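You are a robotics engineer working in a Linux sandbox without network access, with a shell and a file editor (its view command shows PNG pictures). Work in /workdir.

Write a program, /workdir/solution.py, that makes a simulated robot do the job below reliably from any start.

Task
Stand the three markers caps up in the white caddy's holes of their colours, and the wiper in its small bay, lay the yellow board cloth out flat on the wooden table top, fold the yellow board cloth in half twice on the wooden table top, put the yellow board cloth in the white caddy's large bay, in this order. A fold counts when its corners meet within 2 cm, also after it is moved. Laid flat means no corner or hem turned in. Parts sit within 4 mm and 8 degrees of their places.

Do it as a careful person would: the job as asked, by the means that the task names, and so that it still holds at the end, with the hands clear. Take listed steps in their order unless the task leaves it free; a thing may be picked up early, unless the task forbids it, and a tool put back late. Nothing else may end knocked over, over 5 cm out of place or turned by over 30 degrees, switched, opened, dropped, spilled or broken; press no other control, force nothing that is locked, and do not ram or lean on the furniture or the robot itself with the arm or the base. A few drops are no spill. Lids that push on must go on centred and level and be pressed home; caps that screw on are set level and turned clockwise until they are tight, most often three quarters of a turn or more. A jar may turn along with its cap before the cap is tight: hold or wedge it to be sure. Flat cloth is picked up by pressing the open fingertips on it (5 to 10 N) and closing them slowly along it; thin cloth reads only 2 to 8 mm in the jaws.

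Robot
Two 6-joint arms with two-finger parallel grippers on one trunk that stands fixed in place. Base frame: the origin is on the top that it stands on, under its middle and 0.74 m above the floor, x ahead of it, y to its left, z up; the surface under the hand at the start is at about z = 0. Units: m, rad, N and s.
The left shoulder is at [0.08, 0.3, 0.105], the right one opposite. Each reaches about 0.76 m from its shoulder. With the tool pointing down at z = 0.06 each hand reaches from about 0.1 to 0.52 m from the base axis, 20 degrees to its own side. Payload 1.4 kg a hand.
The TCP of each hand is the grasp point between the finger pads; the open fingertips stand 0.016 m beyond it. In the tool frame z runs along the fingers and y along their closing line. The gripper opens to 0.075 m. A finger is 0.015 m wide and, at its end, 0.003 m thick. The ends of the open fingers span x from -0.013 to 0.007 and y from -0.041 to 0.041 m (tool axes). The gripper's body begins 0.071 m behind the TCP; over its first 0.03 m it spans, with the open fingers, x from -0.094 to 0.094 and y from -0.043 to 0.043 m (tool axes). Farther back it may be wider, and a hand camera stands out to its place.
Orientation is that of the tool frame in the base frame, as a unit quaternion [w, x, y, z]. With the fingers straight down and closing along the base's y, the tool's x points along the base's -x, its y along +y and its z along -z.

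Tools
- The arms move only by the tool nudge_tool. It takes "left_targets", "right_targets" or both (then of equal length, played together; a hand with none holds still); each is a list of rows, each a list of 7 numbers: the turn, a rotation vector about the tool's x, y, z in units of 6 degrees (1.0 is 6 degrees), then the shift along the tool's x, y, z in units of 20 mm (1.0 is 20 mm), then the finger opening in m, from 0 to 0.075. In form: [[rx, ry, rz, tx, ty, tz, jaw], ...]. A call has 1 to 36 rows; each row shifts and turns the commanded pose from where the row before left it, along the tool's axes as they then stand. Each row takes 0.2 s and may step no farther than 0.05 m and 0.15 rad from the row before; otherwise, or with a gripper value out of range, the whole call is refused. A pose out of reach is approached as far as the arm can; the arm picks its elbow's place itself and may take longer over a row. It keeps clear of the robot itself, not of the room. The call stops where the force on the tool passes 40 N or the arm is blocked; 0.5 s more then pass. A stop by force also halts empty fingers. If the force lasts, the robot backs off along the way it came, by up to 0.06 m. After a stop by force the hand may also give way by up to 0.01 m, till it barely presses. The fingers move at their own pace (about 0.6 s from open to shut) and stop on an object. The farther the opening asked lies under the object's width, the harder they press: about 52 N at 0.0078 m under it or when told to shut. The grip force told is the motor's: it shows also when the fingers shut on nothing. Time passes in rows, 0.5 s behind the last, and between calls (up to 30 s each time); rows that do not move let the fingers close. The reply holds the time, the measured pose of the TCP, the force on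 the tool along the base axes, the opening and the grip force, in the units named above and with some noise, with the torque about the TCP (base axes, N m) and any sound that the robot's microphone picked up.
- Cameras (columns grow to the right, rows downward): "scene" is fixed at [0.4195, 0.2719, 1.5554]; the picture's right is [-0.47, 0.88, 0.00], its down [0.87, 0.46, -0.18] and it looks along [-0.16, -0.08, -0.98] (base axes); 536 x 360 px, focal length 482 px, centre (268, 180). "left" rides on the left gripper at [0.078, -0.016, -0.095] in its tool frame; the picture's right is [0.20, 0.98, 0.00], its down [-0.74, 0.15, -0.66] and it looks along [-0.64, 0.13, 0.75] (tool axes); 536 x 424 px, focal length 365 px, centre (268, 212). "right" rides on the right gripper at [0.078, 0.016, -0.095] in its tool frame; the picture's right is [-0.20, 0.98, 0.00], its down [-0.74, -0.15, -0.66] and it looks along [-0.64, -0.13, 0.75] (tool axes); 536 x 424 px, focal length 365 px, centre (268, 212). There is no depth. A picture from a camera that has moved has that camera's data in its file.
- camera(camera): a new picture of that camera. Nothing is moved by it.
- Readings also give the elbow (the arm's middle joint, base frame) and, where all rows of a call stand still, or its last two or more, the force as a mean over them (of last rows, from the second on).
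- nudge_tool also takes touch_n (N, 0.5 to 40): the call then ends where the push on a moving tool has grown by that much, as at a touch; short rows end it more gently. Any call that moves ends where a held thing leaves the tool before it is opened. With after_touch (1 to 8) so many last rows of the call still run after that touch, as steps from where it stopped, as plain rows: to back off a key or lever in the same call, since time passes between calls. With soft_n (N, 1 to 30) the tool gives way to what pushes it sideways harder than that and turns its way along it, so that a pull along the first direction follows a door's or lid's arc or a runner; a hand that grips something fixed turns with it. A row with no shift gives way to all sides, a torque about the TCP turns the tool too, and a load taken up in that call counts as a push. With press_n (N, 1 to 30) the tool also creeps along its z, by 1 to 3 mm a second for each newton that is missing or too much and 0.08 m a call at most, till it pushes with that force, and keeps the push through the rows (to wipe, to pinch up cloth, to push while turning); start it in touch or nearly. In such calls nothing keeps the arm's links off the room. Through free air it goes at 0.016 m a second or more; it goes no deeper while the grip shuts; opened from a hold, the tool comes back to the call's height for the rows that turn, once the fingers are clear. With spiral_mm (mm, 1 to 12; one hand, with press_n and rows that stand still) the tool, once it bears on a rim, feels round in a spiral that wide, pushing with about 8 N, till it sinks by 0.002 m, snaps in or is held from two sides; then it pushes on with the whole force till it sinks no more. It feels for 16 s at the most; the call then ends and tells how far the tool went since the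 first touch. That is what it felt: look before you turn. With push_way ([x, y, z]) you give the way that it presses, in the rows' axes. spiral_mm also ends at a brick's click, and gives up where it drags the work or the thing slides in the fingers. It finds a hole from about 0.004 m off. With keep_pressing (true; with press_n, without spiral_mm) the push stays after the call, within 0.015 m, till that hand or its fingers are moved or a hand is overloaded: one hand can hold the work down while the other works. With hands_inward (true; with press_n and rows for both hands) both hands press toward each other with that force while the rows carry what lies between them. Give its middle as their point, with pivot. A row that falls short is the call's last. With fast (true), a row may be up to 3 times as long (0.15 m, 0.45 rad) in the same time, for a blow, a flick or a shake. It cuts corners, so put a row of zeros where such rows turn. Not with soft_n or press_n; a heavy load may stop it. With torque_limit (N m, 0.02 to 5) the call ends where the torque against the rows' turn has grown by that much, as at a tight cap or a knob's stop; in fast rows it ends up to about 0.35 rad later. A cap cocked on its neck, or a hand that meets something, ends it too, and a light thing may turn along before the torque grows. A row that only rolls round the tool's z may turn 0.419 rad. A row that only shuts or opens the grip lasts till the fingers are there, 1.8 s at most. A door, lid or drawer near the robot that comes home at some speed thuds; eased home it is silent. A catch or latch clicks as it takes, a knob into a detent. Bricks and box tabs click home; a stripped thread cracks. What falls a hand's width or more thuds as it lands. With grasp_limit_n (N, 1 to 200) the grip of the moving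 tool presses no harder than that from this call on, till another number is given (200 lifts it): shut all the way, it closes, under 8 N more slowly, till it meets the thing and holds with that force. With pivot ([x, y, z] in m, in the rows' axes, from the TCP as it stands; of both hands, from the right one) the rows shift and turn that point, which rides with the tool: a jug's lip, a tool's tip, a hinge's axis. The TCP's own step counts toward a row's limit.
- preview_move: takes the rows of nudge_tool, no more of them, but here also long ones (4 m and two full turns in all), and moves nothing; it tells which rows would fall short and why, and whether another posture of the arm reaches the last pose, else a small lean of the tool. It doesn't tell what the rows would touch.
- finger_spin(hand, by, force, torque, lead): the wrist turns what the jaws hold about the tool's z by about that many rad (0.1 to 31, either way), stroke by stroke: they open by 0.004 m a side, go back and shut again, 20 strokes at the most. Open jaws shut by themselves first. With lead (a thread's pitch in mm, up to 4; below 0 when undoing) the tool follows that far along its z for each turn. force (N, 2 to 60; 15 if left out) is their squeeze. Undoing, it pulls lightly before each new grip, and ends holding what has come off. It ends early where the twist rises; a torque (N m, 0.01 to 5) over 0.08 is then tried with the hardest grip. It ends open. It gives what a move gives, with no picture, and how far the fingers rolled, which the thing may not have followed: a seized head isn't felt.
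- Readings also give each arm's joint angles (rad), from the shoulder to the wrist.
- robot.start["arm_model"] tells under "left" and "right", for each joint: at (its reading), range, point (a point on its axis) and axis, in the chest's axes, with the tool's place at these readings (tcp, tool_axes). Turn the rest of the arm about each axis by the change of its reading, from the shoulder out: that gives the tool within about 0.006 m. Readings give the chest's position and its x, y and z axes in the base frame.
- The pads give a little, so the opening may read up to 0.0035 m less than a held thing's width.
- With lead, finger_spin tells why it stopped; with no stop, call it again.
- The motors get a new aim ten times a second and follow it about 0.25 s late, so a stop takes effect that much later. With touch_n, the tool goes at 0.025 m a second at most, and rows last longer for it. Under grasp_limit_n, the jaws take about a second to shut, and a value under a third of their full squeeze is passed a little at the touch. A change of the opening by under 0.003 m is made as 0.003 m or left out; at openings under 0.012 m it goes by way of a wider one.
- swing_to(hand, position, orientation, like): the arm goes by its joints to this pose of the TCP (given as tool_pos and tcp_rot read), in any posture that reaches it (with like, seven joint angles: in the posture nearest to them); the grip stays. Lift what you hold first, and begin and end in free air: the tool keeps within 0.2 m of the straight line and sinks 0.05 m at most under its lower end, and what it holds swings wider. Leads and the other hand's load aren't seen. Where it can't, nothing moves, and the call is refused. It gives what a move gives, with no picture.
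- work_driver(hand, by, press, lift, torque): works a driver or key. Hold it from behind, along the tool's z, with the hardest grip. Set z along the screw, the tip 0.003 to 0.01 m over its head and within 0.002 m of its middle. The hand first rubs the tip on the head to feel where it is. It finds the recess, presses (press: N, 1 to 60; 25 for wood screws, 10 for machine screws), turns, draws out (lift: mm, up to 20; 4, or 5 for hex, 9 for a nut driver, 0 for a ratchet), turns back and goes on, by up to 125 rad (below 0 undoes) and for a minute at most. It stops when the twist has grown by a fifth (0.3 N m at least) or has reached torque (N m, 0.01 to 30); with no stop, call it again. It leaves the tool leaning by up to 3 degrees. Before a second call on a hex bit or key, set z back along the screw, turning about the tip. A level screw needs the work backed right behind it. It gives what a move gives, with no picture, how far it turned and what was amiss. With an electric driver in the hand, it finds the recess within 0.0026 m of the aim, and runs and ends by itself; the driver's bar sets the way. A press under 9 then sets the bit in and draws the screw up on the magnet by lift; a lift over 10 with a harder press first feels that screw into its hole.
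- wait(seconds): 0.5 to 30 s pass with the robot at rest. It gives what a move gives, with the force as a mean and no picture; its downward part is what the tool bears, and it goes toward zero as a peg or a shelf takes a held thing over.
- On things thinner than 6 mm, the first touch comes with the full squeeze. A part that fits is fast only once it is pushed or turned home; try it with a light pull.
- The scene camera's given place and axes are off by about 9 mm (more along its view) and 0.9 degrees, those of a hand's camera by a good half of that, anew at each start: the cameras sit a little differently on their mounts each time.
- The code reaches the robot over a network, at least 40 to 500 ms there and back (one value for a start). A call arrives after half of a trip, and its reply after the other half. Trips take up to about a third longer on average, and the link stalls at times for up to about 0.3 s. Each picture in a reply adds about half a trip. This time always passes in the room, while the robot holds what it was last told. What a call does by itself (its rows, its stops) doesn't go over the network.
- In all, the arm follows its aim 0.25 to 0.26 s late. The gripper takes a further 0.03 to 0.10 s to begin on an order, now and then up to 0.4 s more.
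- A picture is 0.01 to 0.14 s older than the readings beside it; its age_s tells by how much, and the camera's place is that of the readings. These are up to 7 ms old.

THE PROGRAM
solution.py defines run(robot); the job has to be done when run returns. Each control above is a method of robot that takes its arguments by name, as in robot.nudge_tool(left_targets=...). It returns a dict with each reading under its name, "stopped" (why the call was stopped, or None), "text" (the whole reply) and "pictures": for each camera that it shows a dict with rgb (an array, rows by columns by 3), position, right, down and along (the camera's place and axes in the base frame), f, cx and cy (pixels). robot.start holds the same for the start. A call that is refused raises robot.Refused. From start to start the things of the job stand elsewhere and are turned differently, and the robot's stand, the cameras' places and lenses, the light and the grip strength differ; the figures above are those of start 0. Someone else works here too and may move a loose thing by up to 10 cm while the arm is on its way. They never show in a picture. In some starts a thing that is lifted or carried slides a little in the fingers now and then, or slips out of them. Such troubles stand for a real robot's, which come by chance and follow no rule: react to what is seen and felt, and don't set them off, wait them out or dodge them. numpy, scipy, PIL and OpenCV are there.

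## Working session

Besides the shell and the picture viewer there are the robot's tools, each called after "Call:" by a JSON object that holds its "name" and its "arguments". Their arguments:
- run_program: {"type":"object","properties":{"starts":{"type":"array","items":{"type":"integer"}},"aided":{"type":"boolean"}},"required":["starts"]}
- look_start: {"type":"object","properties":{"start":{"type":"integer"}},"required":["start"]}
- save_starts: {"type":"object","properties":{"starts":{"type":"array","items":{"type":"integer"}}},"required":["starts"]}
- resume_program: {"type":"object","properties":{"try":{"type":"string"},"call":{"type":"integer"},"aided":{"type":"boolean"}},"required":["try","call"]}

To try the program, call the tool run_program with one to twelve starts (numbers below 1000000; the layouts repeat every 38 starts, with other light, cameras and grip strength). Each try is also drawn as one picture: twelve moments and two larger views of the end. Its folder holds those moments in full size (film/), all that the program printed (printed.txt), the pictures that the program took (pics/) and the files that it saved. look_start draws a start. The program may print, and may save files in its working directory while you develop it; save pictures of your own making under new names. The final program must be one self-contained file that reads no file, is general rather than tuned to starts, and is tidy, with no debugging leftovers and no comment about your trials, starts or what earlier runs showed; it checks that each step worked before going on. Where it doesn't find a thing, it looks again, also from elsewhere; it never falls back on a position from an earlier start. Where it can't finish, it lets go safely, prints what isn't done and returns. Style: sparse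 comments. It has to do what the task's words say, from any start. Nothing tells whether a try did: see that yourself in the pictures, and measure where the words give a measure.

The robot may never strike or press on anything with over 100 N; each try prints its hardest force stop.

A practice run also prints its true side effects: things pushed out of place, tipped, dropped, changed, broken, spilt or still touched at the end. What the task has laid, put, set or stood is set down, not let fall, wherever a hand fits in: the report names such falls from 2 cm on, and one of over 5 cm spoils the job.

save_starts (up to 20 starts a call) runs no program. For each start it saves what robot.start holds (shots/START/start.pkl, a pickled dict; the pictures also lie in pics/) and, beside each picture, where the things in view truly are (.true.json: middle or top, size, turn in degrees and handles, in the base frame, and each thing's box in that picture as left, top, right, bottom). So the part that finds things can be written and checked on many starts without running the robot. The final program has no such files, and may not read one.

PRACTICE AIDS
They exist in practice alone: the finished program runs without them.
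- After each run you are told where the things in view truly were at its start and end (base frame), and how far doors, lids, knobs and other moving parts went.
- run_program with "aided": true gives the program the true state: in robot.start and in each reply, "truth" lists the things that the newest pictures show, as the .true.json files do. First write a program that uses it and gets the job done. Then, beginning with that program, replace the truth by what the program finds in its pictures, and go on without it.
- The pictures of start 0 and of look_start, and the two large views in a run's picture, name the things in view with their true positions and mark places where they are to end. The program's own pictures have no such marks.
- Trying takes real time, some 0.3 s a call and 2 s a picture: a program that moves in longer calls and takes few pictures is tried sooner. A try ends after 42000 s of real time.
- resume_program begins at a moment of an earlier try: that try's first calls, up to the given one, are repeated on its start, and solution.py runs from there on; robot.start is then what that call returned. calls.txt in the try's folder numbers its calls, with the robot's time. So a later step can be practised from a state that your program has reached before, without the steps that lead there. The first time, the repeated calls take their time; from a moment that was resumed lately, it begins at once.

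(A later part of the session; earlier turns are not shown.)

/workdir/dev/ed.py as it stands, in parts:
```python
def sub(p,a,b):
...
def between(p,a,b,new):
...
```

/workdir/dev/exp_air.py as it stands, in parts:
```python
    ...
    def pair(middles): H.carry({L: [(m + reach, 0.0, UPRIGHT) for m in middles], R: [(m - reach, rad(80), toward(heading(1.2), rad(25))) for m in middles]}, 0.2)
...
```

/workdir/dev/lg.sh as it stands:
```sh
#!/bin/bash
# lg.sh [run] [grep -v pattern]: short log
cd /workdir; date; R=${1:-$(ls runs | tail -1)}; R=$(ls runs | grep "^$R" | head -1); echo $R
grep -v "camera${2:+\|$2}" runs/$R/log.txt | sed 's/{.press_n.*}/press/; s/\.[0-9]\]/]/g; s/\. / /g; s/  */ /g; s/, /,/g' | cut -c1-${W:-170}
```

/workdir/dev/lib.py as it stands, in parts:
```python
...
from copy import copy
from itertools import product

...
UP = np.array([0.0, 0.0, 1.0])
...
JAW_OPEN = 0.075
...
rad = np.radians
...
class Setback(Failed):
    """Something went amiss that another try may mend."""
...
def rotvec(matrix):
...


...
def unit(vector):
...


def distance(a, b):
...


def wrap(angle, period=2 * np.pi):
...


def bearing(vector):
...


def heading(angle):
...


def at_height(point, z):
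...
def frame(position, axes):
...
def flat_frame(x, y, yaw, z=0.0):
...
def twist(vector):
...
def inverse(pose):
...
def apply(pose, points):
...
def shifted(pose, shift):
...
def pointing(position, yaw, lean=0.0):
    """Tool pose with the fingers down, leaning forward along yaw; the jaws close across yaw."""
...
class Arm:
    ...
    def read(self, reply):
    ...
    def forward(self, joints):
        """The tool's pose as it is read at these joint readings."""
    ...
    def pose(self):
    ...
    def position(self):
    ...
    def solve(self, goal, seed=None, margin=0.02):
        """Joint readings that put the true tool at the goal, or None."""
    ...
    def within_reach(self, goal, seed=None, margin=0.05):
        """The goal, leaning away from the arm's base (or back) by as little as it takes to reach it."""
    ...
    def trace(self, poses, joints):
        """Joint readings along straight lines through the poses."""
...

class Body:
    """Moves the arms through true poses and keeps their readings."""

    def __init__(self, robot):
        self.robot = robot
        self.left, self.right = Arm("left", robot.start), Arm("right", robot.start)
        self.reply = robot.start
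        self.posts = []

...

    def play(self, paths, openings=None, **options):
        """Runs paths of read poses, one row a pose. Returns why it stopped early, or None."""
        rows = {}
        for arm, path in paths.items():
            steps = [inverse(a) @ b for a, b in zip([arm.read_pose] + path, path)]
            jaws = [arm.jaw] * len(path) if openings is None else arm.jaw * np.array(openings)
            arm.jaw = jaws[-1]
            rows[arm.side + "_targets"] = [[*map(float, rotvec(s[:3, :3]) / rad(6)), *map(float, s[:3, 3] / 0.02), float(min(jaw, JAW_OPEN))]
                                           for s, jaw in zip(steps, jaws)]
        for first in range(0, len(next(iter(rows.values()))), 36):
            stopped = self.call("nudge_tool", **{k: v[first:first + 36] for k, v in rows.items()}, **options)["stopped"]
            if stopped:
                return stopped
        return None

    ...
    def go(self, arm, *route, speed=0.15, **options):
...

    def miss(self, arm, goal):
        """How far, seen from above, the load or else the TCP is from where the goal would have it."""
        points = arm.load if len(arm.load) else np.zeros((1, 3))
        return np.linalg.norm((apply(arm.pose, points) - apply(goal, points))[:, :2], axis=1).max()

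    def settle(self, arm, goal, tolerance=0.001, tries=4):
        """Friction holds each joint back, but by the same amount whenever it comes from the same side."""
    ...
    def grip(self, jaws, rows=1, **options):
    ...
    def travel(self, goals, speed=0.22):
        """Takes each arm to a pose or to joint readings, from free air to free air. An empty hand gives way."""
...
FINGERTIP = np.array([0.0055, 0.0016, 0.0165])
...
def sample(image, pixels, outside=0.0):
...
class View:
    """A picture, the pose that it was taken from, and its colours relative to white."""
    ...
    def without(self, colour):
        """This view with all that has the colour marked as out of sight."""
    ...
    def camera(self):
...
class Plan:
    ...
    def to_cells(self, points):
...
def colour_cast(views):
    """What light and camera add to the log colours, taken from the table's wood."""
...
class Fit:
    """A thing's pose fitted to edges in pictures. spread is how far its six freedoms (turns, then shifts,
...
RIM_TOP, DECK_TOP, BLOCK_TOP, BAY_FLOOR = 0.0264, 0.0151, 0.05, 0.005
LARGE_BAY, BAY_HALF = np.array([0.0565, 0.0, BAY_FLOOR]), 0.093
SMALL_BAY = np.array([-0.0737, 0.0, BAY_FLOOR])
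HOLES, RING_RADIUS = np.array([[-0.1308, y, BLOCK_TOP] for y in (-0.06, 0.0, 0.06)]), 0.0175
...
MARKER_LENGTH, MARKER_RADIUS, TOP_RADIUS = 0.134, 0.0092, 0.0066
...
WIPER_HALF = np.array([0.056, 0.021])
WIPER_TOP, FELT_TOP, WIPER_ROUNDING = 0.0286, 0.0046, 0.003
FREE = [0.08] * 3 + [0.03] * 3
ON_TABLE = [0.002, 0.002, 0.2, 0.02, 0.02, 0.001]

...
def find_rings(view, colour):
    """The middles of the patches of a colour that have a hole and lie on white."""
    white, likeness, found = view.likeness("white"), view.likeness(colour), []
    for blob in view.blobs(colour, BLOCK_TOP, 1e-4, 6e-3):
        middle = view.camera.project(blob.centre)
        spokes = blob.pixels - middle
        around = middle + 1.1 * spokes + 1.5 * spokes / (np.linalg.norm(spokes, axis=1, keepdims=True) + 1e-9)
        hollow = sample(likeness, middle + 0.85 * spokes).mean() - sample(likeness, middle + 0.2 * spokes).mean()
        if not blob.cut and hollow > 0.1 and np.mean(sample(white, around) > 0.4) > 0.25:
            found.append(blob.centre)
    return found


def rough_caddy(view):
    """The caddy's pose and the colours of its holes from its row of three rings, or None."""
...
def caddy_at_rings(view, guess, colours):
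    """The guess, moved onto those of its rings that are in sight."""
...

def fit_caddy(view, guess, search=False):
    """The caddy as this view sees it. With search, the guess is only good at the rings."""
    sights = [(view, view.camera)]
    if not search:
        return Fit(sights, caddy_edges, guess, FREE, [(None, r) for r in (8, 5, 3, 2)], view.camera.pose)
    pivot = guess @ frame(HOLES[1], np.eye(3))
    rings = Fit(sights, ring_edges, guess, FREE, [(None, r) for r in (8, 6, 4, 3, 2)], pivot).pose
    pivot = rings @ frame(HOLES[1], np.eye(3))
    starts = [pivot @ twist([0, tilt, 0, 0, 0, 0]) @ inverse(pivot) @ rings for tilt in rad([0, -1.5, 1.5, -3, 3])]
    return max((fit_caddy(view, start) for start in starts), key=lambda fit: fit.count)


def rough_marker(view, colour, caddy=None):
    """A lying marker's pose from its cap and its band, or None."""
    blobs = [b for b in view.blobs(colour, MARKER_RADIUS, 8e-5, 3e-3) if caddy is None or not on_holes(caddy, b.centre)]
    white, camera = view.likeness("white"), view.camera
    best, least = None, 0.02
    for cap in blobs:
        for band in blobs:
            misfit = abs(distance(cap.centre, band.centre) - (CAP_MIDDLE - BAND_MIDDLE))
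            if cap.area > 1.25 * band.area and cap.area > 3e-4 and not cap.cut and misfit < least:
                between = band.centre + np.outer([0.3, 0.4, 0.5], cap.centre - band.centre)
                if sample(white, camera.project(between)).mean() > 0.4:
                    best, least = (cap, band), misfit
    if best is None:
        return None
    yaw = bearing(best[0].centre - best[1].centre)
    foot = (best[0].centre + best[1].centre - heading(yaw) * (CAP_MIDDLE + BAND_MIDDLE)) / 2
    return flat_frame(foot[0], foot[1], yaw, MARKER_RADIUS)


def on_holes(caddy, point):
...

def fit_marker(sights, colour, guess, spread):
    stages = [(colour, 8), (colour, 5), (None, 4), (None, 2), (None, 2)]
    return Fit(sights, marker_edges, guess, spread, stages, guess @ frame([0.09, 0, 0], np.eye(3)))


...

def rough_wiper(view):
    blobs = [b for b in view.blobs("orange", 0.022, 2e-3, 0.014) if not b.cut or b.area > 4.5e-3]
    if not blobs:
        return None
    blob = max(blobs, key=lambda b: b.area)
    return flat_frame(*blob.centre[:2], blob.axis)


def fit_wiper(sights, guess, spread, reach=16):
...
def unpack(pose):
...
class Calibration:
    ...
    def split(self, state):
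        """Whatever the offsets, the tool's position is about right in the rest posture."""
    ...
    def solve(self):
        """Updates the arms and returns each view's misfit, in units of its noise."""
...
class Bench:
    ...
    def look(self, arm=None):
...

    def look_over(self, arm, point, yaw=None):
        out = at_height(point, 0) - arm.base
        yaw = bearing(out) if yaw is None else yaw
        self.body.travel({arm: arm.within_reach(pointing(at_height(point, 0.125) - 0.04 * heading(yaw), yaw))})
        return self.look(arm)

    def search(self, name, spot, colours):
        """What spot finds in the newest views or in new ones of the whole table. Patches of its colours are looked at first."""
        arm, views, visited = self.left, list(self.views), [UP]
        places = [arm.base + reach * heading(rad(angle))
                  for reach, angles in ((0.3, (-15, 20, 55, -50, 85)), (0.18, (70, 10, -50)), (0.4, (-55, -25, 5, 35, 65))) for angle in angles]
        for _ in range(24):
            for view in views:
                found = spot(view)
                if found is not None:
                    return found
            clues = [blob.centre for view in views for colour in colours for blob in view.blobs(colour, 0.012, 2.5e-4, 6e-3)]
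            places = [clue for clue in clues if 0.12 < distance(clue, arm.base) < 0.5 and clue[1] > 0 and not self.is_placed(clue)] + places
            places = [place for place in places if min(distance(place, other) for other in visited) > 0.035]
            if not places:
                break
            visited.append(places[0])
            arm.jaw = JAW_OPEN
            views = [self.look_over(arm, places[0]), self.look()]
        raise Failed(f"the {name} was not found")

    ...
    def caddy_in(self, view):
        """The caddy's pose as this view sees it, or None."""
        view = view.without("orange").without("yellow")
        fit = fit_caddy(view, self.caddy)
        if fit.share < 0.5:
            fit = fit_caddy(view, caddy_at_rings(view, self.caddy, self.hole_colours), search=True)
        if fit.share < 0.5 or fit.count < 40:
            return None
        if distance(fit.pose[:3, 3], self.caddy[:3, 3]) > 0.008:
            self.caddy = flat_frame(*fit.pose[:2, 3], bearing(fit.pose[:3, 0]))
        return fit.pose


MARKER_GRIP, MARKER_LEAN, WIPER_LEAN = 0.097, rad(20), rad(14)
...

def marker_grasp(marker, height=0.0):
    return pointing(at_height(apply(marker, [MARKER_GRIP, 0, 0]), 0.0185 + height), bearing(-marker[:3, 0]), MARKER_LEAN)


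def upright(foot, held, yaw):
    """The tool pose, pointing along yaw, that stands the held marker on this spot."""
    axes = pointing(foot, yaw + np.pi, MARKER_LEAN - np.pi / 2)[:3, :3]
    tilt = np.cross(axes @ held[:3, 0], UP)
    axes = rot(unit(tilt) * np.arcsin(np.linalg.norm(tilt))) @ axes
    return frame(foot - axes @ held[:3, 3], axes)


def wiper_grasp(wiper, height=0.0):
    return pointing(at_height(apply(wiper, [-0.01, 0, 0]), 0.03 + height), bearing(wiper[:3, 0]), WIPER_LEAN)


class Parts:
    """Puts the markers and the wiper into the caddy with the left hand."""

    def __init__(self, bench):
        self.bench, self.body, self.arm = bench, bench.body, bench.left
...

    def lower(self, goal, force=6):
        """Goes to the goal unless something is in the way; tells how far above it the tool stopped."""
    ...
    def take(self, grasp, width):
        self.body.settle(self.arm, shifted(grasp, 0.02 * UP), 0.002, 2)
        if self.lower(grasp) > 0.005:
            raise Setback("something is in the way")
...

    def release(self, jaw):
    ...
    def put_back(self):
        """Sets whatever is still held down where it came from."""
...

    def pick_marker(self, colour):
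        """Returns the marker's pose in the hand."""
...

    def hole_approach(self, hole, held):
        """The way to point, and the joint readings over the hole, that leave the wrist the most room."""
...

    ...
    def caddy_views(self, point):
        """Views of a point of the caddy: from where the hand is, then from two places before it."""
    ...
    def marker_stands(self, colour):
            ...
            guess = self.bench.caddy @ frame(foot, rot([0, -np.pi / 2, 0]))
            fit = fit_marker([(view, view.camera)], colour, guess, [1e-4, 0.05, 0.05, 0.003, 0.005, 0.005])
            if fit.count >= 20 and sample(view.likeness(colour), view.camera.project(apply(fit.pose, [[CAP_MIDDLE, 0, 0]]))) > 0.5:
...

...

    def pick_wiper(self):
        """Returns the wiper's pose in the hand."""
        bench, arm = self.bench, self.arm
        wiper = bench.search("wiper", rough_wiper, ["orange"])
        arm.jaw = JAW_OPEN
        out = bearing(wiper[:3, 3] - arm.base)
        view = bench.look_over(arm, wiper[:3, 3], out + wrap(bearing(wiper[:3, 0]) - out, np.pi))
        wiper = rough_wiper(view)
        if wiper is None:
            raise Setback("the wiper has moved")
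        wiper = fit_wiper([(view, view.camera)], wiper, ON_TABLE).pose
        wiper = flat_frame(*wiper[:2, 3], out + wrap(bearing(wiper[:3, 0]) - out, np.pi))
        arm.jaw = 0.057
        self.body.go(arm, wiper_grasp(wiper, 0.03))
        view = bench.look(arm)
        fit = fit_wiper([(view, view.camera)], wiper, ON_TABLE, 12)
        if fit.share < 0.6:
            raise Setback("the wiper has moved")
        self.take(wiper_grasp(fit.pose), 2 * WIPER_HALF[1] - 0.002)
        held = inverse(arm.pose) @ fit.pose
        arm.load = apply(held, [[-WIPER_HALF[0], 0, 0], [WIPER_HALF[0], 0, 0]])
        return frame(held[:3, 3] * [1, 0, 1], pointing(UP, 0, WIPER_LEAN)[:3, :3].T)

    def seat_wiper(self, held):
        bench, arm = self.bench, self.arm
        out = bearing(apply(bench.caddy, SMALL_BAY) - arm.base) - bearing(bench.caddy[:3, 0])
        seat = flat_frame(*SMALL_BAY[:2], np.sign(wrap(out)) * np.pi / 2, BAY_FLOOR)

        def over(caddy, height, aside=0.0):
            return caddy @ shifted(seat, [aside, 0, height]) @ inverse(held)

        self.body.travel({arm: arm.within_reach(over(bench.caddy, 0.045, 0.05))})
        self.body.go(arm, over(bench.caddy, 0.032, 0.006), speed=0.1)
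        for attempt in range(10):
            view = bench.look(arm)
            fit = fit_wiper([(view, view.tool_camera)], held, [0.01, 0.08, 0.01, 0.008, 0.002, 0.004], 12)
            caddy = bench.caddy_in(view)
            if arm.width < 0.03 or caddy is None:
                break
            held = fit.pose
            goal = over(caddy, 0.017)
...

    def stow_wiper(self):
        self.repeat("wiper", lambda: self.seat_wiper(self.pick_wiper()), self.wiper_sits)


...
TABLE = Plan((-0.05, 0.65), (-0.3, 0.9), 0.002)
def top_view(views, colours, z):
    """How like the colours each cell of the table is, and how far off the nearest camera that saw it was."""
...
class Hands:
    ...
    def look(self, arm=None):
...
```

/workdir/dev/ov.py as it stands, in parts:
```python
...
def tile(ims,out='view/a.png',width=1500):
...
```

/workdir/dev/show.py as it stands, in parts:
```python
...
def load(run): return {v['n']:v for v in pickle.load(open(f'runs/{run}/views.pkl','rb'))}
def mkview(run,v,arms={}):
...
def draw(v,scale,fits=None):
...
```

```bash
cd /workdir && for s in 11 13 15 16 17 18 19; do echo "## $s"; grep -a -B7 'check' runs/050_start$s/log.txt | grep -a -A2 -B1 'wiper_edges' | grep -a 'fit\|check' | tail -5 | sed 's/  */ /g'; done; python3 - <<'E'
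import sys; sys.path.insert(0,'dev')
from show import *
ims=[]
for s in (11,13,15,17):
    V=load('050_start%d'%s); ns=[n for n,v in V.items() if any(f[0]=='wiper_edges' for f in v['fits'])]
    ims.append(draw(V[ns[-1]],0.75))
tile(ims,width=1620)
E
```

```text
## 11
 fit 104 caddy_edges 0.77 86 [300.9 667. 2.6] [ 1. 0.9 -0.1]
 fit 104 wiper_edges 0.92 78 [225.8 667.7 8.3] [ 0.7 0.4 90.2]
 check True
## 13
 fit 128 caddy_edges 0.62 58 [294.9 669.5 -3.1] [2.2 0.2 0. ]
 fit 128 wiper_edges 0.77 71 [226.9 669. 6.9] [ 2.1 0.5 90.4]
 fit 130 caddy_edges 0.93 136 [298.6 662.9 2. ] [ 0.4 -0.1 0.6]
 fit 130 wiper_edges 0.96 102 [225.4 663. 5.3] [-1.4 1.4 90.1]
 check True
## 15
 fit 143 caddy_edges 0.57 75 [299.7 672.1 -3. ] [ 2.2 0.4 -0.4]
 fit 143 wiper_edges 0.91 88 [232.1 665.2 6.4] [-0. 0.3 90.4]
 fit 145 caddy_edges 0.92 143 [303.9 665.1 1.9] [0.4 0.2 0.2]
 fit 145 wiper_edges 0.92 97 [229. 660.4 10.2] [-2.7 2.2 88.9]
 check True
## 16
 fit 130 caddy_edges 0.55 55 [299.2 669.4 -2. ] [ 1.2 -0.6 -1.9]
 fit 130 wiper_edges 0.00 0 [226. 671.1 1.1] [ 0.5 -1.4 88.6]
 fit 132 caddy_edges 0.89 131 [304.2 665.6 0. ] [ 0.1 0.2 -0.1]
 fit 132 wiper_edges 0.84 89 [227.7 666.6 6.5] [ 1. 0.8 89.9]
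 check True
## 17
 fit 168 caddy_edges 0.81 78 [300.2 666. 4. ] [1. 0.6 0. ]
 fit 168 wiper_edges 0.93 80 [227.4 665.5 9.3] [ 0.9 0.3 90.4]
 check True
## 18
 fit 116 caddy_edges 0.76 87 [302.9 667.2 2.6] [ 0.8 0.4 -0.3]
 fit 116 wiper_edges 0.76 68 [230.1 667.6 8.3] [-0.2 1.1 90.5]
 check True
## 19
 fit 174 caddy_edges 0.58 72 [297.6 671.3 -4. ] [ 2.2 -0.1 -0.2]
 fit 174 wiper_edges 0.84 81 [228.6 665.4 5.1] [ 0.3 -0.1 89. ]
 fit 176 caddy_edges 0.92 140 [300.9 664.9 1.5] [ 0.3 -0.3 0.5]
 fit 176 wiper_edges 0.90 95 [227. 665.4 5.4] [-1.6 0.1 88.8]
 check True
```

View /workdir/view/a.png

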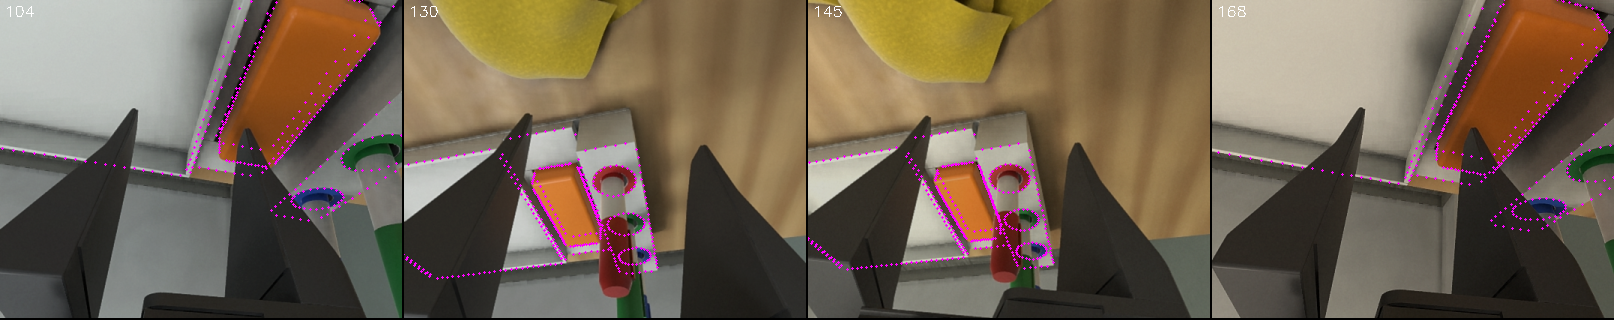

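```bash
cd /workdir && cat > dev/t33.py <<'E'
import sys; sys.path.insert(0,'dev')
from show import *
np.set_printoptions(linewidth=220, suppress=True, precision=1)
for s,ns in ((13,(128,130)),(15,(143,145)),(19,(174,176)),(16,(130,132)),(11,(104,)),(18,(116,))):
    run='050_start%d'%s; V=load(run)
    for n in ns:
        view=mkview(run,V[n]); cad=[f[2] for f in V[ns[-1]]['fits'] if f[0]=='caddy_edges'][-1]
        seat=cad@flat_frame(*SMALL_BAY[:2], np.pi / 2, BAY_FLOOR); out=[]
        for roll,y,z in ((0,0,0),(0.3,0.007,0.006),(-0.3,-0.007,0.006)):
            f=fit_wiper([(view,view.camera)],seat@twist([roll,0,0,0,y,z]),[0.1,0.06,0.05,0.003,0.004,0.003],12)
            d=unpack(inverse(seat)@f.pose); out.append('%.2f %3d %s %s'%(f.share,f.count,np.degrees(d[:3]).round().astype(int),(d[3:]*1000).round().astype(int)))
        print(s,n,' | '.join(out))
E
python3 dev/t33.py
```

```text
13 128 0.94  75 [3 0 0] [ 0 -2  0] | 0.58  45 [24 -1  0] [-1  9  6] | 0.80  67 [-14  -1   0] [-1 -9  6]
13 130 0.96 102 [0 2 0] [ 1 -1 -1] | 0.79  84 [8 1 0] [0 2 0] | 0.94 100 [-2  2 -1] [ 0 -1 -1]
15 143 0.90  87 [0 1 0] [ 0 -2  0] | 0.79  76 [12 -1  0] [-1 -1  3] | 0.77  74 [-14  -1   0] [-1 -7  4]
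15 145 0.91  96 [-1  3 -1] [-4  1  3] | 0.79  84 [ 7  3 -1] [-5  4  5] | 0.90  95 [-2  4 -2] [-4  1  3]
19 174 0.87  84 [ 0  0 -1] [ 1 -2 -1] | 0.61  58 [20 -1 -1] [0 8 4] | 0.78  76 [-10   1  -1] [-1 -5  1]
19 176 0.90  95 [-1  1 -2] [ 1  0 -1] | 0.71  75 [17  0 -1] [-1  7  6] | 0.87  92 [-4  2 -2] [0 0 0]
16 130 0.00   0 [0 0 0] [0 0 1] | 0.00   0 [17 -1  3] [0 7 6] | 0.00   0 [-17   1  -1] [ 0 -7  7]
16 132 0.84  89 [1 0 0] [1 3 1] | 0.87  92 [17  1 -1] [-2  9  6] | 0.77  82 [-10  -1   0] [-2  2  5]
11 104 0.91  77 [0 1 0] [ 1  1 -1] | 0.87  72 [15  0  0] [-2  3  4] | 0.83  68 [-15   1   1] [ 0 -3  3]
18 116 0.78  69 [0 2 1] [ 0 -1  0] | 0.85  68 [23 -1  0] [-3  3  7] | 0.80  70 [-17  -1   0] [-1 -7  7]
```

```bash
cd /workdir && cat > dev/t34.py <<'E'
import sys,re; sys.path.insert(0,'dev')
from show import *
np.set_printoptions(linewidth=220, suppress=True, precision=1)
res={}
for s in (10,11,13,15,16,17,18,19,20):
    run='050_start%d'%s; V=load(run); cad=pickle.load(open(sorted(__import__('glob').glob(f'runs/{run}/state*.pkl'),key=lambda f:int(re.findall(r'\d+',f)[-1]))[0],'rb'))['caddy']
    k=0
    for n,v in V.items():
        held=[f for f in v['fits'] if f[0]=='wiper_edges' and abs(f[2][0,3])<0.05 and f[3]>0.7]
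        T={t['name']:t for t in v['truth'] or []}
        if not held or 'white caddy' not in T or 'orange board wiper' not in T or k>=5: continue
        k+=1
        view=mkview(run,v); hand=view.camera.pose@inverse(view.arm.mount); w=apply(hand@held[0][2],[0,0,WIPER_TOP/2])
        c=T['white caddy']; true=apply(inverse(flat_frame(*c['centre'][:2],rad(c['yaw']-90))),T['orange board wiper']['centre'])
        view=view.without('orange').without('yellow')
        for name,spread,piv in (('free',FREE,0),('r.015',[0.015]*3+[0.01]*3,0),('r.008',[0.008]*3+[0.004]*3,0),('r.004',[0.004]*3+[0.003]*3,0)):
            f=Fit([(view,view.camera)],caddy_edges,cad,spread,[(None,r) for r in (8,5,3,2)],view.camera.pose)
            e=(apply(inverse(f.pose),w)-true)*1000
            res.setdefault(name,{}).setdefault(s,[]).append(np.r_[e,f.share*100,f.count])
for name,r in res.items():
    print(name)
    for s,e in r.items(): e=np.array(e); print('  ',s,e.mean(0),e.std(0)[:3],e[:,3].min())
E
python3 dev/t34.py
```

```text
free
   10 [ 1.8 -1.1  0.  53.6 44.2] [0.6 0.6 0.8] 47.05882352941176
   11 [ 0.6  0.3 -1.4 61.5 53. ] [0.1 0.2 0.2] 59.756097560975604
   13 [ 1.   0.6 -1.1 64.6 52.4] [0.5 0.6 0.6] 60.46511627906976
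   15 [ 1.7  0.3 -0.9 60.  62.8] [1.2 0.7 0.8] 39.0
   16 [ 0.9  0.2 -0.9 68.9 59.7] [0.2 0.2 0.2] 59.77011494252874
   17 [ 1.4  0.6 -0.8 63.2 51.8] [0.2 0.2 0.2] 54.02298850574713
   18 [ 0.3  0.2 -1.4 70.  61. ] [0.3 0.2 0.4] 67.44186046511628
   19 [ 0.5  1.5 -1.6 67.7 64.4] [0.3 0.2 0.3] 66.30434782608695
   20 [ 0.   0.7 -1.3 75.9 71.2] [0.4 0.5 0.1] 73.91304347826086
r.015
   10 [ 1.6 -1.  -0.3 58.1 48.2] [0.9 0.7 1.2] 50.0
   11 [ 0.6  0.2 -1.4 63.8 54.5] [0.1 0.4 0.3] 62.92134831460674
   13 [ 1.   0.5 -1.1 64.  51.8] [0.5 0.6 0.6] 60.46511627906976
   15 [ 1.2  0.5 -1.5 62.9 66.8] [1.  0.6 0.5] 26.732673267326735
   16 [ 1.  -0.3 -0.9 67.6 59. ] [0.6 0.8 1. ] 63.63636363636363
   17 [ 1.3  0.6 -1.  62.8 51.8] [0.3 0.3 0.4] 55.69620253164557
   18 [ 0.3  0.2 -1.4 68.5 59.7] [0.3 0.2 0.4] 66.27906976744185
   19 [ 0.5  1.5 -1.6 68.4 65. ] [0.3 0.2 0.3] 66.66666666666666
   20 [ 0.   0.7 -1.3 75.3 71. ] [0.4 0.5 0.1] 74.44444444444444
r.008
   10 [ 1.4 -0.8 -0.5 58.3 48.4] [0.9 0.9 1.3] 50.588235294117645
   11 [ 0.6  0.3 -1.5 64.9 55.5] [0.1 0.5 0.3] 64.63414634146342
   13 [ 0.8  0.8 -1.4 64.8 52.4] [0.3 0.3 0.4] 60.46511627906976
   15 [ 1.2  0.5 -1.6 61.7 65.4] [1.  0.7 0.5] 26.732673267326735
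   16 [ 1.  -0.3 -1.  67.8 59. ] [0.6 0.9 1. ] 63.2183908045977
   17 [ 1.3  0.7 -1.  64.4 53. ] [0.3 0.2 0.3] 60.75949367088608
   18 [ 0.3  0.2 -1.4 69.3 60.3] [0.3 0.2 0.4] 66.27906976744185
   19 [ 0.5  1.5 -1.6 67.7 64.4] [0.3 0.2 0.3] 64.94845360824742
   20 [ 0.   0.7 -1.3 75.8 71.4] [0.4 0.5 0.1] 73.91304347826086
r.004
   10 [ 1.3 -0.6 -0.5 57.4 47.4] [0.9 1.1 1.4] 43.529411764705884
   11 [ 0.6  0.2 -1.6 61.5 52.5] [0.1 0.6 0.2] 59.09090909090909
   13 [ 0.7  0.9 -1.4 67.  54.2] [0.3 0.4 0.4] 62.06896551724138
   15 [ 1.3  0.5 -1.6 61.7 65.4] [1.  0.7 0.5] 26.732673267326735
   16 [ 1.  -0.3 -1.  66.3 57.7] [0.6 0.9 1. ] 60.91954022988506
   17 [ 1.2  0.5 -1.  63.5 52.4] [0.3 0.3 0.4] 60.0
   18 [ 0.3  0.3 -1.4 68.9 60. ] [0.3 0.3 0.4] 66.27906976744185
   19 [ 0.5  1.5 -1.6 67.  63.8] [0.3 0.2 0.3] 65.97938144329896
   20 [ 0.   0.7 -1.3 75.6 71.4] [0.4 0.5 0.1] 72.52747252747253
```

```bash
cd /workdir && ls dev | xargs; grep -a -n 'press\|jaw' runs/024_start3/calls.txt | head -3; W=200 dev/lg.sh 024_start3 | grep -a -A2 press | head -12; for r in 025 039 043; do echo $r; W=200 dev/lg.sh ${r}_start3 | grep -a 'press' | head -4; done
```

```text
build.sh cal3.pkl caldata.pkl dbg.py dbgc.py dry.py dry2.py dryrun.sh ed.py edge.py exp_air.py exp_all.py exp_c1.py exp_c10.py exp_c11.py exp_c12.py exp_c2.py exp_c3.py exp_c4.py exp_c5.py exp_c6.py exp_c7.py exp_c8.py exp_c9.py exp_c9_carry.py exp_cal.py exp_d1.py exp_d2.py exp_grasp.py exp_p.py exp_parts.py exp_r.py exp_w.py geo1.py geo2.py geo3.py kin.py last.sh lastn.sh lg.sh lib.py mont.py multi.py old ov.py poses.pkl poses2.pkl queue.txt sc.py sheet.py show.py src t1.py t10.py t11.py t12.py t13.py t14.py t15.py t16.py t17.py t18.py t19.py t2.py t20.py t21.py t22.py t3.py t30.py t31.py t32.py t33.py t34.py t4.py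 t5.py t6.py t7.py t8.py t9.py tops.py
163 t357.1 l3 [465.9 224.3 13] w27.0 f6 roll-2.2 r3 [383.9 -35.4 13] w26.7 f6 roll2.0 press 
164 t361.2 l5 [464.3 223.2 13] w1.3 f7 roll-1.4 r5 [384.4 -32.8 13] w1.4 f6 roll2.7 press 
165 t362.8 l3 [462.7 223.2 37] w1.2 f-1 roll-1.7 r3 [384.4 -33 38] w1.4 f-2 roll-0.3 
168 t370.2 l14 [406.3 260.6 333] w1.1 f2 roll32.7 r14 [411.1 -6.7 325] w1.2 f-2 roll-30.4 
025
187 t409.2 l3 [175.2 254.4 15] w28.5 f7 roll2.2 r3 [146.2 4 16] w28.1 f6 roll-2.0 press 
188 t416.1 l5 [178.6 254.5 15] w7.8 f8 roll2.9 r5 [148.1 3.4 17] w1.9 f7 roll-2.7 press 
039
187 t408.0 l2 [176.5 269.4 16 ] w25.9 f7 roll-3.8 r2 [144.3 -4.4 17] w26.1 f7 roll-4.1 press 
190 t417.3 l6 [179.2 264.2 15] w1.7 f9 roll-5.7 r6 [150.5 2.1 16] w1.7 f8 roll-6.0 press 
043
189 t410.3 l2 [172.6 226.8 16] w28.6 g1 f9 roll4.3 r2 [146.2 31.5 18] w28.1 g0 f7 roll-4.0 press 
192 t416.0 l7 [175.8 222.6 15] w2.3 g3 f10 roll4.6 r7 [151.7 40.4 17] w2.3 g3 f8 roll-5.2 press 
```

```bash
cd /workdir && cat dev/ed.py
cat > /tmp/e1.py <<'E'
import sys; sys.path.insert(0,'dev')
from ed import *
# motion
sub('b_motion','''    def play(self, paths, openings=None, **options):
        """Runs paths of read poses, one row a pose. Returns why it stopped early, or None."""
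        rows = {}
        for arm, path in paths.items():
            steps = [inverse(a) @ b for a, b in zip([arm.read_pose] + path, path)]
            jaws = [arm.jaw] * len(path) if openings is None else arm.jaw * np.array(openings)
            arm.jaw = jaws[-1]
            rows[arm.side + "_targets"] = [[*map(float, rotvec(s[:3, :3]) / rad(6)), *map(float, s[:3, 3] / 0.02), float(min(jaw, JAW_OPEN))]
                                           for s, jaw in zip(steps, jaws)]
''','''    def play(self, paths, openings=None, **options):
        """Runs paths of read poses, one row a pose. Returns why it stopped early, or None."""
        rows = {}
        for arm, path in paths.items():
            jaws = [arm.jaw] * len(path) if openings is None else arm.jaw * np.array(openings)
            rows[arm.side + "_targets"], arm.jaw = as_rows([arm.read_pose] + path, jaws), jaws[-1]
''')
sub('b_motion','''class Body:''','''def as_rows(poses, jaws):
    steps = [inverse(a) @ b for a, b in zip(poses, poses[1:])]
    return [np.r_[rotvec(step[:3, :3]) / rad(6), step[:3, 3] / 0.02, min(jaw, JAW_OPEN)].tolist() for step, jaw in zip(steps, jaws)]


class Body:''')
sub('b_motion','''    def miss(self, arm, goal):''','''    def allows(self, arm, route):
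        """Whether the hand can follow the route, with room to spare toward its base."""
        route = [shifted(pose, 0.008 * unit(arm.base - at_height(pose[:3, 3], 0))) for pose in route]
        try:
            poses = [arm.forward(joints) for joints in arm.trace([arm.pose] + route, arm.joints)]
        except Setback:
            return False
        rows = as_rows([arm.read_pose] + poses, [arm.jaw] * len(poses))
        return "short" not in self.robot.preview_move(**{arm.side + "_targets": rows})["text"]

    def miss(self, arm, goal):''')
# things
sub('d_things','SMALL_BAY = np.array([-0.0737, 0.0, BAY_FLOOR])','SMALL_BAY = np.array([-0.0729, 0.0, BAY_FLOOR])')
sub('d_things','''    """The middles of the patches of a colour that have a hole and lie on white."""''','''    """The middles of the patches of a colour that lie on white. From afar their holes may not show."""''')
sub('d_things','''        if not blob.cut and hollow > 0.1 and np.mean(sample(white, around) > 0.4) > 0.25:''','''        if not blob.cut and np.mean(sample(white, around) > 0.4) > (0.25 if hollow > 0.1 else 0.75):''')
sub('d_things','''def fit_caddy(view, guess, search=False):''','''def fit_caddy(view, guess, search=False, spread=FREE):''')
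sub('d_things','''guess, FREE, [(None, r) for r in (8, 5, 3, 2)], view.camera.pose)''','''guess, spread, [(None, r) for r in (8, 5, 3, 2)], view.camera.pose)''')
sub('d_things','''ON_TABLE = [0.002, 0.002, 0.2, 0.02, 0.02, 0.001]''','''CALIBRATED = [0.015] * 3 + [0.01] * 3
ON_TABLE = [0.002, 0.002, 0.2, 0.02, 0.02, 0.001]
ON_SOMETHING = [0.15, 0.15, 0.2, 0.02, 0.02, 0.008]''')
sub('d_things','''def rough_marker(view, colour, caddy=None):
    """A lying marker's pose from its cap and its band, or None."""
    blobs = [b for b in view.blobs(colour, MARKER_RADIUS, 8e-5, 3e-3) if caddy is None or not on_holes(caddy, b.centre)]''','''def rough_marker(view, colour, caddy, z=0.0):
    """The pose of a marker that lies at this height, from its cap and its band, or None."""
    blobs = [b for b in view.blobs(colour, z + MARKER_RADIUS, 8e-5, 3e-3) if not on_holes(caddy, b.centre)]''')
sub('d_things','''    return flat_frame(foot[0], foot[1], yaw, MARKER_RADIUS)''','''    return flat_frame(foot[0], foot[1], yaw, z + MARKER_RADIUS)''')
sub('d_things','''def fit_marker(sights, colour, guess, spread):
    stages = [(colour, 8), (colour, 5), (None, 4), (None, 2), (None, 2)]
    return Fit(sights, marker_edges, guess, spread, stages, guess @ frame([0.09, 0, 0], np.eye(3)))''','''def fit_marker(view, colour, guess, spread):
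    stages = [(colour, 8), (colour, 5), (None, 4), (None, 2), (None, 2)]
    return Fit([(view, view.camera)], marker_edges, guess, [1e-4, *spread[1:]], stages, guess @ frame([0.09, 0, 0], np.eye(3)))''')
between('d_things','def rough_wiper(view):',None,'''def rough_wiper(view, z=0.0):
    blobs = [b for b in view.blobs("orange", z + 0.022, 2e-3, 0.014) if not b.cut or b.area > 4.5e-3]
    if not blobs:
        return None
    blob = max(blobs, key=lambda b: b.area)
    return flat_frame(*blob.centre[:2], blob.axis, z)


def fit_wiper(view, guess, spread, camera=None):
    stages = [("orange", r) for r in (14, 10, 6, 3)] + [(None, 2), (None, 2)]
    return Fit([(view, camera or view.camera)], wiper_edges, guess, spread, stages)


def lying(rough, fit):
    """The pose of a thing that lies on the table or, if that does not fit well, on something else."""
    best, merit = None, 0.0
    for z in (0.0, 0.008, 0.02, 0.035):
        guess = rough(z)
        if guess is not None and merit < 0.8:
            result = fit(guess, ON_SOMETHING if z else ON_TABLE)
            if result.share > merit + 0.05:
                best, merit = result.pose, result.share
    if best is None:
        raise Setback("a thing has moved")
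    return best
''')
# bench
sub('f_bench','''    def look_over(self, arm, point, yaw=None):
        out = at_height(point, 0) - arm.base
        yaw = bearing(out) if yaw is None else yaw
        self.body.travel({arm: arm.within_reach(pointing(at_height(point, 0.125) - 0.04 * heading(yaw), yaw))})''','''    def look_over(self, arm, point, yaw=None, back=0.04):
        yaw = bearing(point - arm.base) if yaw is None else yaw
        out = at_height(point, 0) - back * heading(yaw) - arm.base
        place = arm.base + unit(out) * max(np.linalg.norm(out), 0.13) + 0.125 * UP
        self.body.travel({arm: arm.within_reach(pointing(place, yaw))})''')
sub('f_bench','''            views = [self.look_over(arm, places[0]), self.look()]''','''            views = [self.look_over(arm, places[0], back=0.075), self.look()]''')
sub('f_bench','''        fit = fit_caddy(view, self.caddy)
        if fit.share < 0.5:
            fit = fit_caddy(view, caddy_at_rings(view, self.caddy, self.hole_colours), search=True)
        if fit.share < 0.5 or fit.count < 40:
            return None
''','''        fit = fit_caddy(view, self.caddy, spread=CALIBRATED)
        if fit.share < 0.55:
            guess = caddy_at_rings(view, self.caddy, self.hole_colours)
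            others = [fit_caddy(view, guess, spread=CALIBRATED), fit_caddy(view, guess, search=True)]
            fit = max(zip([fit] + others, (0.05, 0.05, -0.1)), key=lambda pair: pair[0].share + pair[1])[0]
        if fit.share < 0.42 or fit.count < 30:
            return None
''')
E
python3 /tmp/e1.py
```

```text
def sub(p,a,b):
    p='/workdir/dev/'+p; s=open(p).read(); assert s.count(a)==1,(p,a,s.count(a)); open(p,'w').write(s.replace(a,b))
def between(p,a,b,new):
    p='/workdir/dev/'+p; s=open(p).read(); assert s.count(a)==1,(p,a,s.count(a)); i=s.index(a); j=s.index(b,i) if b else len(s); open(p,'w').write(s[:i]+new+s[j:])Traceback (most recent call last):
  File "/tmp/e1.py", line 4, in <module>
    sub('b_motion','''    def play(self, paths, openings=None, **options):
    ~~~^^^^^^^^^^^^^^^^^^^^^^^^^^^^^^^^^^^^^^^^^^^^^^^^^^^^^^^^^^^^^^^^^^^
            """Runs paths of read poses, one row a pose. Returns why it stopped early, or None."""
            ^^^^^^^^^^^^^^^^^^^^^^^^^^^^^^^^^^^^^^^^^^^^^^^^^^^^^^^^^^^^^^^^^^^^^^^^^^^^^^^^^^^^^^
    ...<12 lines>...
                rows[arm.side + "_targets"], arm.jaw = as_rows([arm.read_pose] + path, jaws), jaws[-1]
                ^^^^^^^^^^^^^^^^^^^^^^^^^^^^^^^^^^^^^^^^^^^^^^^^^^^^^^^^^^^^^^^^^^^^^^^^^^^^^^^^^^^^^^
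    ''')
    ^^^^
  File "/workdir/dev/ed.py", line 2, in sub
    p='/workdir/dev/'+p; s=open(p).read(); assert s.count(a)==1,(p,a,s.count(a)); open(p,'w').write(s.replace(a,b))
                           ~~~~^^^
FileNotFoundError: [Errno 2] No such file or directory: '/workdir/dev/b_motion'
```

```bash
cd /workdir && cat > dev/ed.py <<'E'
def path(p): return '/workdir/dev/' + (p if p.endswith('.py') else 'src/' + p + '.py')
def sub(p,a,b):
    p=path(p); s=open(p).read(); assert s.count(a)==1,(p,a,s.count(a)); open(p,'w').write(s.replace(a,b))
def between(p,a,b,new):
    p=path(p); s=open(p).read(); assert s.count(a)==1,(p,a,s.count(a)); i=s.index(a); j=s.index(b,i) if b else len(s); open(p,'w').write(s[:i]+new+s[j:])
E
cp -r dev/src dev/old/src_0230 && python3 /tmp/e1.py && cat > /tmp/e2.py <<'E'
import sys; sys.path.insert(0,'dev')
from ed import *
between('g_parts','def marker_grasp(','def upright(','''def marker_grasp(marker, along=MARKER_GRIP, flip=0.0, lean=MARKER_LEAN):
    return marker @ pointing([along, 0, MARKER_RADIUS], np.pi + flip, lean)


''')
between('g_parts','def wiper_grasp(','class Parts','''def wiper_grasp(wiper):
    return wiper @ pointing([-0.01, 0, 0.031], 0.0, WIPER_LEAN)


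def above(pose, *heights):
    return [shifted(pose, height * UP) for height in heights]


''')
sub('g_parts','''        if self.lower(grasp) > 0.005:''','''        if self.lower(grasp) > 0.006:''')
between('g_parts','    def pick_marker(','    def hole_approach','''    def find_marker(self, colour):
        bench = self.bench
        marker = bench.search(f"{colour} marker", lambda view: rough_marker(view, colour, bench.caddy), [colour])
        self.arm.jaw = JAW_OPEN
        view = bench.look_over(self.arm, apply(marker, [MARKER_LENGTH / 2, 0, 0]))
        return lying(partial(rough_marker, view, colour, bench.caddy), partial(fit_marker, view, colour))

    def take_marker(self, colour, marker, *how):
        """Returns the marker's pose in the hand."""
        arm = self.arm
        arm.jaw = 0.036
        self.body.go(arm, *above(marker_grasp(marker, *how), 0.07, 0.028))
        fit = fit_marker(self.bench.look(arm), colour, marker, NEARBY)
        if fit.share < 0.55:
            raise Setback("the marker has moved")
        self.take(marker_grasp(fit.pose, *how), 2 * MARKER_RADIUS)
        held = inverse(arm.pose) @ fit.pose
        axis = unit(held[:3, 0] * [1, 0, 1])
        arm.load = held[None, :3, 3]
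        return frame(held[:3, 3] * [1, 0, 1], np.c_[axis, [0, 1, 0], np.cross(axis, [0, 1, 0])])

    def free_places(self):
        """Poses on the bare table in which a marker is easy to take, the roomiest first."""
        self.bench.look()
        room = np.float32(ndimage.distance_transform_edt(top_view(self.bench.views[:2], ["wood"], 0.0)[0] > 0.5) * TABLE.step)
        axis = np.outer(np.linspace(0, MARKER_LENGTH, 8), [1, 0, 0])
        places = [flat_frame(*(self.arm.base + reach * heading(angle) + MARKER_GRIP * heading(angle + turn))[:2], angle + turn + np.pi, MARKER_RADIUS)
                  for turn in rad([0, 35, -35, 75, -75]) for angle in rad(np.arange(20, -61, -10)) for reach in (0.25, 0.29)]
        return sorted(places, key=lambda place: -min(sample(room, TABLE.to_cells(apply(place, axis))).min(), 0.04))

    def move_marker(self, colour, marker):
        """Lays a marker that lies awkwardly down again where it is easy to take."""
        arm, places = self.arm, self.free_places()
        for lean, along, flip in product(rad([0, 15, -15, 30]), (0.067, 0.04, 0.1, 0.02), (0, np.pi)):
            if self.body.allows(arm, above(marker_grasp(marker, along, flip, lean), 0.07, 0.0)):
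                goals = (marker_grasp(place, along, flip, lean) for place in places)
                goal = next((goal for goal in goals if arm.solve(shifted(goal, 0.05 * UP), margin=0.1) is not None), None)
                if goal is not None:
                    self.take_marker(colour, marker, along, flip, lean)
                    self.taken_at = goal
                    self.put_back()
                    self.bench.look_over(arm, goal[:3, 3])
                    return
        raise Setback("the marker cannot be reached")

    def pick_marker(self, colour):
        marker = self.find_marker(colour)
        if not self.body.allows(self.arm, above(marker_grasp(marker), 0.07, 0.0)):
            self.move_marker(colour, marker)
            marker = self.find_marker(colour)
        return self.take_marker(colour, marker)

''')
sub('g_parts','''            fit = fit_marker([(view, view.camera)], colour, guess, [1e-4, 0.05, 0.05, 0.003, 0.005, 0.005])''','''            fit = fit_marker(view, colour, guess, [0, 0.05, 0.05, 0.003, 0.005, 0.005])''')
between('g_parts','    def pick_wiper(','    def stow_wiper','''    def pick_wiper(self):
        """Returns the wiper's pose in the hand."""
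        bench, arm = self.bench, self.arm
        wiper = bench.search("wiper", rough_wiper, ["orange"])
        arm.jaw = JAW_OPEN
        out = bearing(wiper[:3, 3] - arm.base)
        view = bench.look_over(arm, wiper[:3, 3], out + wrap(bearing(wiper[:3, 0]) - out, np.pi))
        wiper = lying(partial(rough_wiper, view), partial(fit_wiper, view))
        wiper = wiper @ flat_frame(0, 0, np.pi * (wiper[:3, 0] @ heading(out) < 0))
        arm.jaw = 0.057
        self.body.go(arm, shifted(wiper_grasp(wiper), 0.03 * UP))
        fit = fit_wiper(bench.look(arm), wiper, NEARBY)
        if fit.share < 0.55:
            raise Setback("the wiper has moved")
        self.take(wiper_grasp(fit.pose), 2 * WIPER_HALF[1] - 0.002)
        held = inverse(arm.pose) @ fit.pose
        arm.load = apply(held, [[-WIPER_HALF[0], 0, 0], [WIPER_HALF[0], 0, 0]])
        return frame(held[:3, 3] * [1, 0, 1], pointing(UP, 0, WIPER_LEAN)[:3, :3].T)

    def seat_wiper(self, held):
        bench, arm, caddy = self.bench, self.arm, self.bench.caddy
        out = bearing(apply(caddy, SMALL_BAY) - arm.base) - bearing(caddy[:3, 0])
        seat = flat_frame(*SMALL_BAY[:2], np.sign(wrap(out)) * np.pi / 2, BAY_FLOOR)

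        def over(height, aside=0.0):
            return caddy @ shifted(seat, [aside, 0, height]) @ inverse(held)

        self.body.go(arm, arm.within_reach(shifted(arm.pose, 0.06 * UP), arm.joints), arm.within_reach(over(0.05, 0.06)))
        self.body.go(arm, over(0.032, 0.006), speed=0.1)
        for attempt in range(10):
            view = bench.look(arm)
            if arm.width < 0.03:
                break
            held = fit_wiper(view, held, [0.01, 0.08, 0.01, 0.008, 0.002, 0.004], view.tool_camera).pose
            seen = bench.caddy_in(view)
            caddy = caddy if seen is None else seen
            goal = over(0.017)
            if self.body.miss(arm, goal) > (0.0016, 0.0026)[attempt % 3 == 2] or abs(arm.position[2] - goal[2, 3]) > 0.005:
                self.body.settle(arm, goal, 0.0013, 2)
            elif self.lower(over(-0.003)) > 0.008:
                self.body.go(arm, shifted(goal, UP * 0.008), speed=0.06)
            else:
                self.release(arm.width + 0.009)
                self.press_home(over(WIPER_TOP - apply(inverse(held), FINGERTIP)[2]))
                self.body.go(arm, arm.within_reach(over(0.04, 0.05)))
                return
        raise Setback("the wiper did not go in")

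    def press_home(self, touch):
        """Feels for the wiper's back with the fingertips, and rubs it to and fro if it stands proud."""
        arm = self.arm
        self.body.go(arm, shifted(touch, 0.016 * UP), speed=0.05)
        self.body.grip({arm: 0.024})
        if self.lower(shifted(touch, -0.002 * UP), 5) > 0.006:
            self.body.play({arm: [arm.read_pose @ frame([0, 0.005 * k, 0], np.eye(3)) for k in (1, 2, 1, 0, -1, -2, -1, 0)]}, press_n=4)
        is_proud = arm.position[2] - touch[2, 3] > 0.004
        self.body.go(arm, shifted(arm.pose, 0.03 * UP), speed=0.08)
        if is_proud:
            raise Setback("the wiper stands proud")

    def wiper_sits(self):
        for view in self.caddy_views(SMALL_BAY):
            caddy = self.bench.caddy_in(view)
            if caddy is not None:
                seat = caddy @ flat_frame(*SMALL_BAY[:2], np.pi / 2, BAY_FLOOR)
                fit = fit_wiper(view, seat, [0.05, 0.05, 0.05, 0.004, 0.004, 0.004])
                if fit.count >= 20 and distance(fit.pose[:3, 3], seat[:3, 3]) < 0.007:
                    return True
        return False

''')
sub('d_things','''ON_TABLE = [''','''NEARBY = [0.02, 0.03, 0.1, 0.01, 0.01, 0.003]
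ON_TABLE = [''')
sub('a_base','''from itertools import product''','''from functools import partial
from itertools import product''')
E
python3 /tmp/e2.py && dev/build.sh >/dev/null; cat dev/build.sh; cat > dev/t35.py <<'E'
import sys; sys.path.insert(0,'dev')
from show import *
import glob
ok=0; ims=[]
for d in sorted(glob.glob('shots/*'),key=lambda s:int(s.split('/')[1])):
    st=pickle.load(open(d+'/start.pkl','rb')); p=st['pictures']['scene']; v=View(p,None,colour_cast([View(p)]))
    r=rough_caddy(v); 
    print(d[6:], 'NONE' if r is None else (np.round((r[0][:2,3]-[.303,.665])*1000).astype(int).tolist(), int(np.degrees(bearing(r[0][:3,0]))), ''.join(c[0] for c in r[1])),end='; ')
    if len(ims)<8:
        w=top_view([v],['wood'],0.0)[0]; ims.append(cv2.cvtColor(np.uint8((w>0.5)*255),cv2.COLOR_GRAY2RGB)[::2,::2].copy())
tile(ims,width=1620)
E
python3 dev/t35.py
```

```text
#!/bin/bash
cd /workdir
cat dev/src/*.py > dev/lib.py
if [ -n "$1" ]; then cat dev/lib.py "${@/#/dev/}" > solution.py; else cp dev/lib.py solution.py; fi
python3 -m py_compile solution.py
0 ([9, -11], 0, 'rgb'); 1 NONE; 2 ([-4, 7], 0, 'rgb'); 3 NONE; 4 ([1, -3], 0, 'rgb'); 5 ([-3, 31], 1, 'rgb'); 6 ([14, -4], 0, 'rgb'); 7 ([-7, -26], 0, 'rgb'); 8 ([-16, -14], 0, 'rgb'); 9 ([7, 9], 0, 'rgb'); 10 NONE; 11 ([4, -12], 0, 'rgb'); 12 ([5, 30], 0, 'rgb'); 13 ([1, -4], 0, 'rgb'); 14 ([-7, -17], 0, 'rgb'); 15 ([20, -14], 0, 'rgb'); 16 ([10, 4], 0, 'rgb'); 17 ([-12, -3], 0, 'rgb'); 18 ([-10, 0], 0, 'rgb'); 19 ([-10, -17], 0, 'rgb'); 20 NONE; 21 ([5, -20], 0, 'rgb'); 22 ([18, 3], 0, 'rgb'); 23 ([-6, 25], 1, 'rgb'); 24 ([-10, -9], 0, 'rgb'); 25 ([4, -9], 0, 'rgb'); 26 ([6, 5], 0, 'rgb'); 27 ([-21, 6], 0, 'rgb'); 28 NONE; 29 ([13, 10], -2, 'rgb'); 30 ([0, 4], 0, 'rgb'); 31 ([-9, -12], 0, 'rgb'); 32 NONE; 33 ([3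, 15], 0, 'rgb'); 34 ([25, -8], 0, 'rgb'); 35 NONE; 36 NONE; 37 ([3, 6], 0, 'rgb'); 38 ([19, -7], 0, 'rgb'); 39 NONE; 
```

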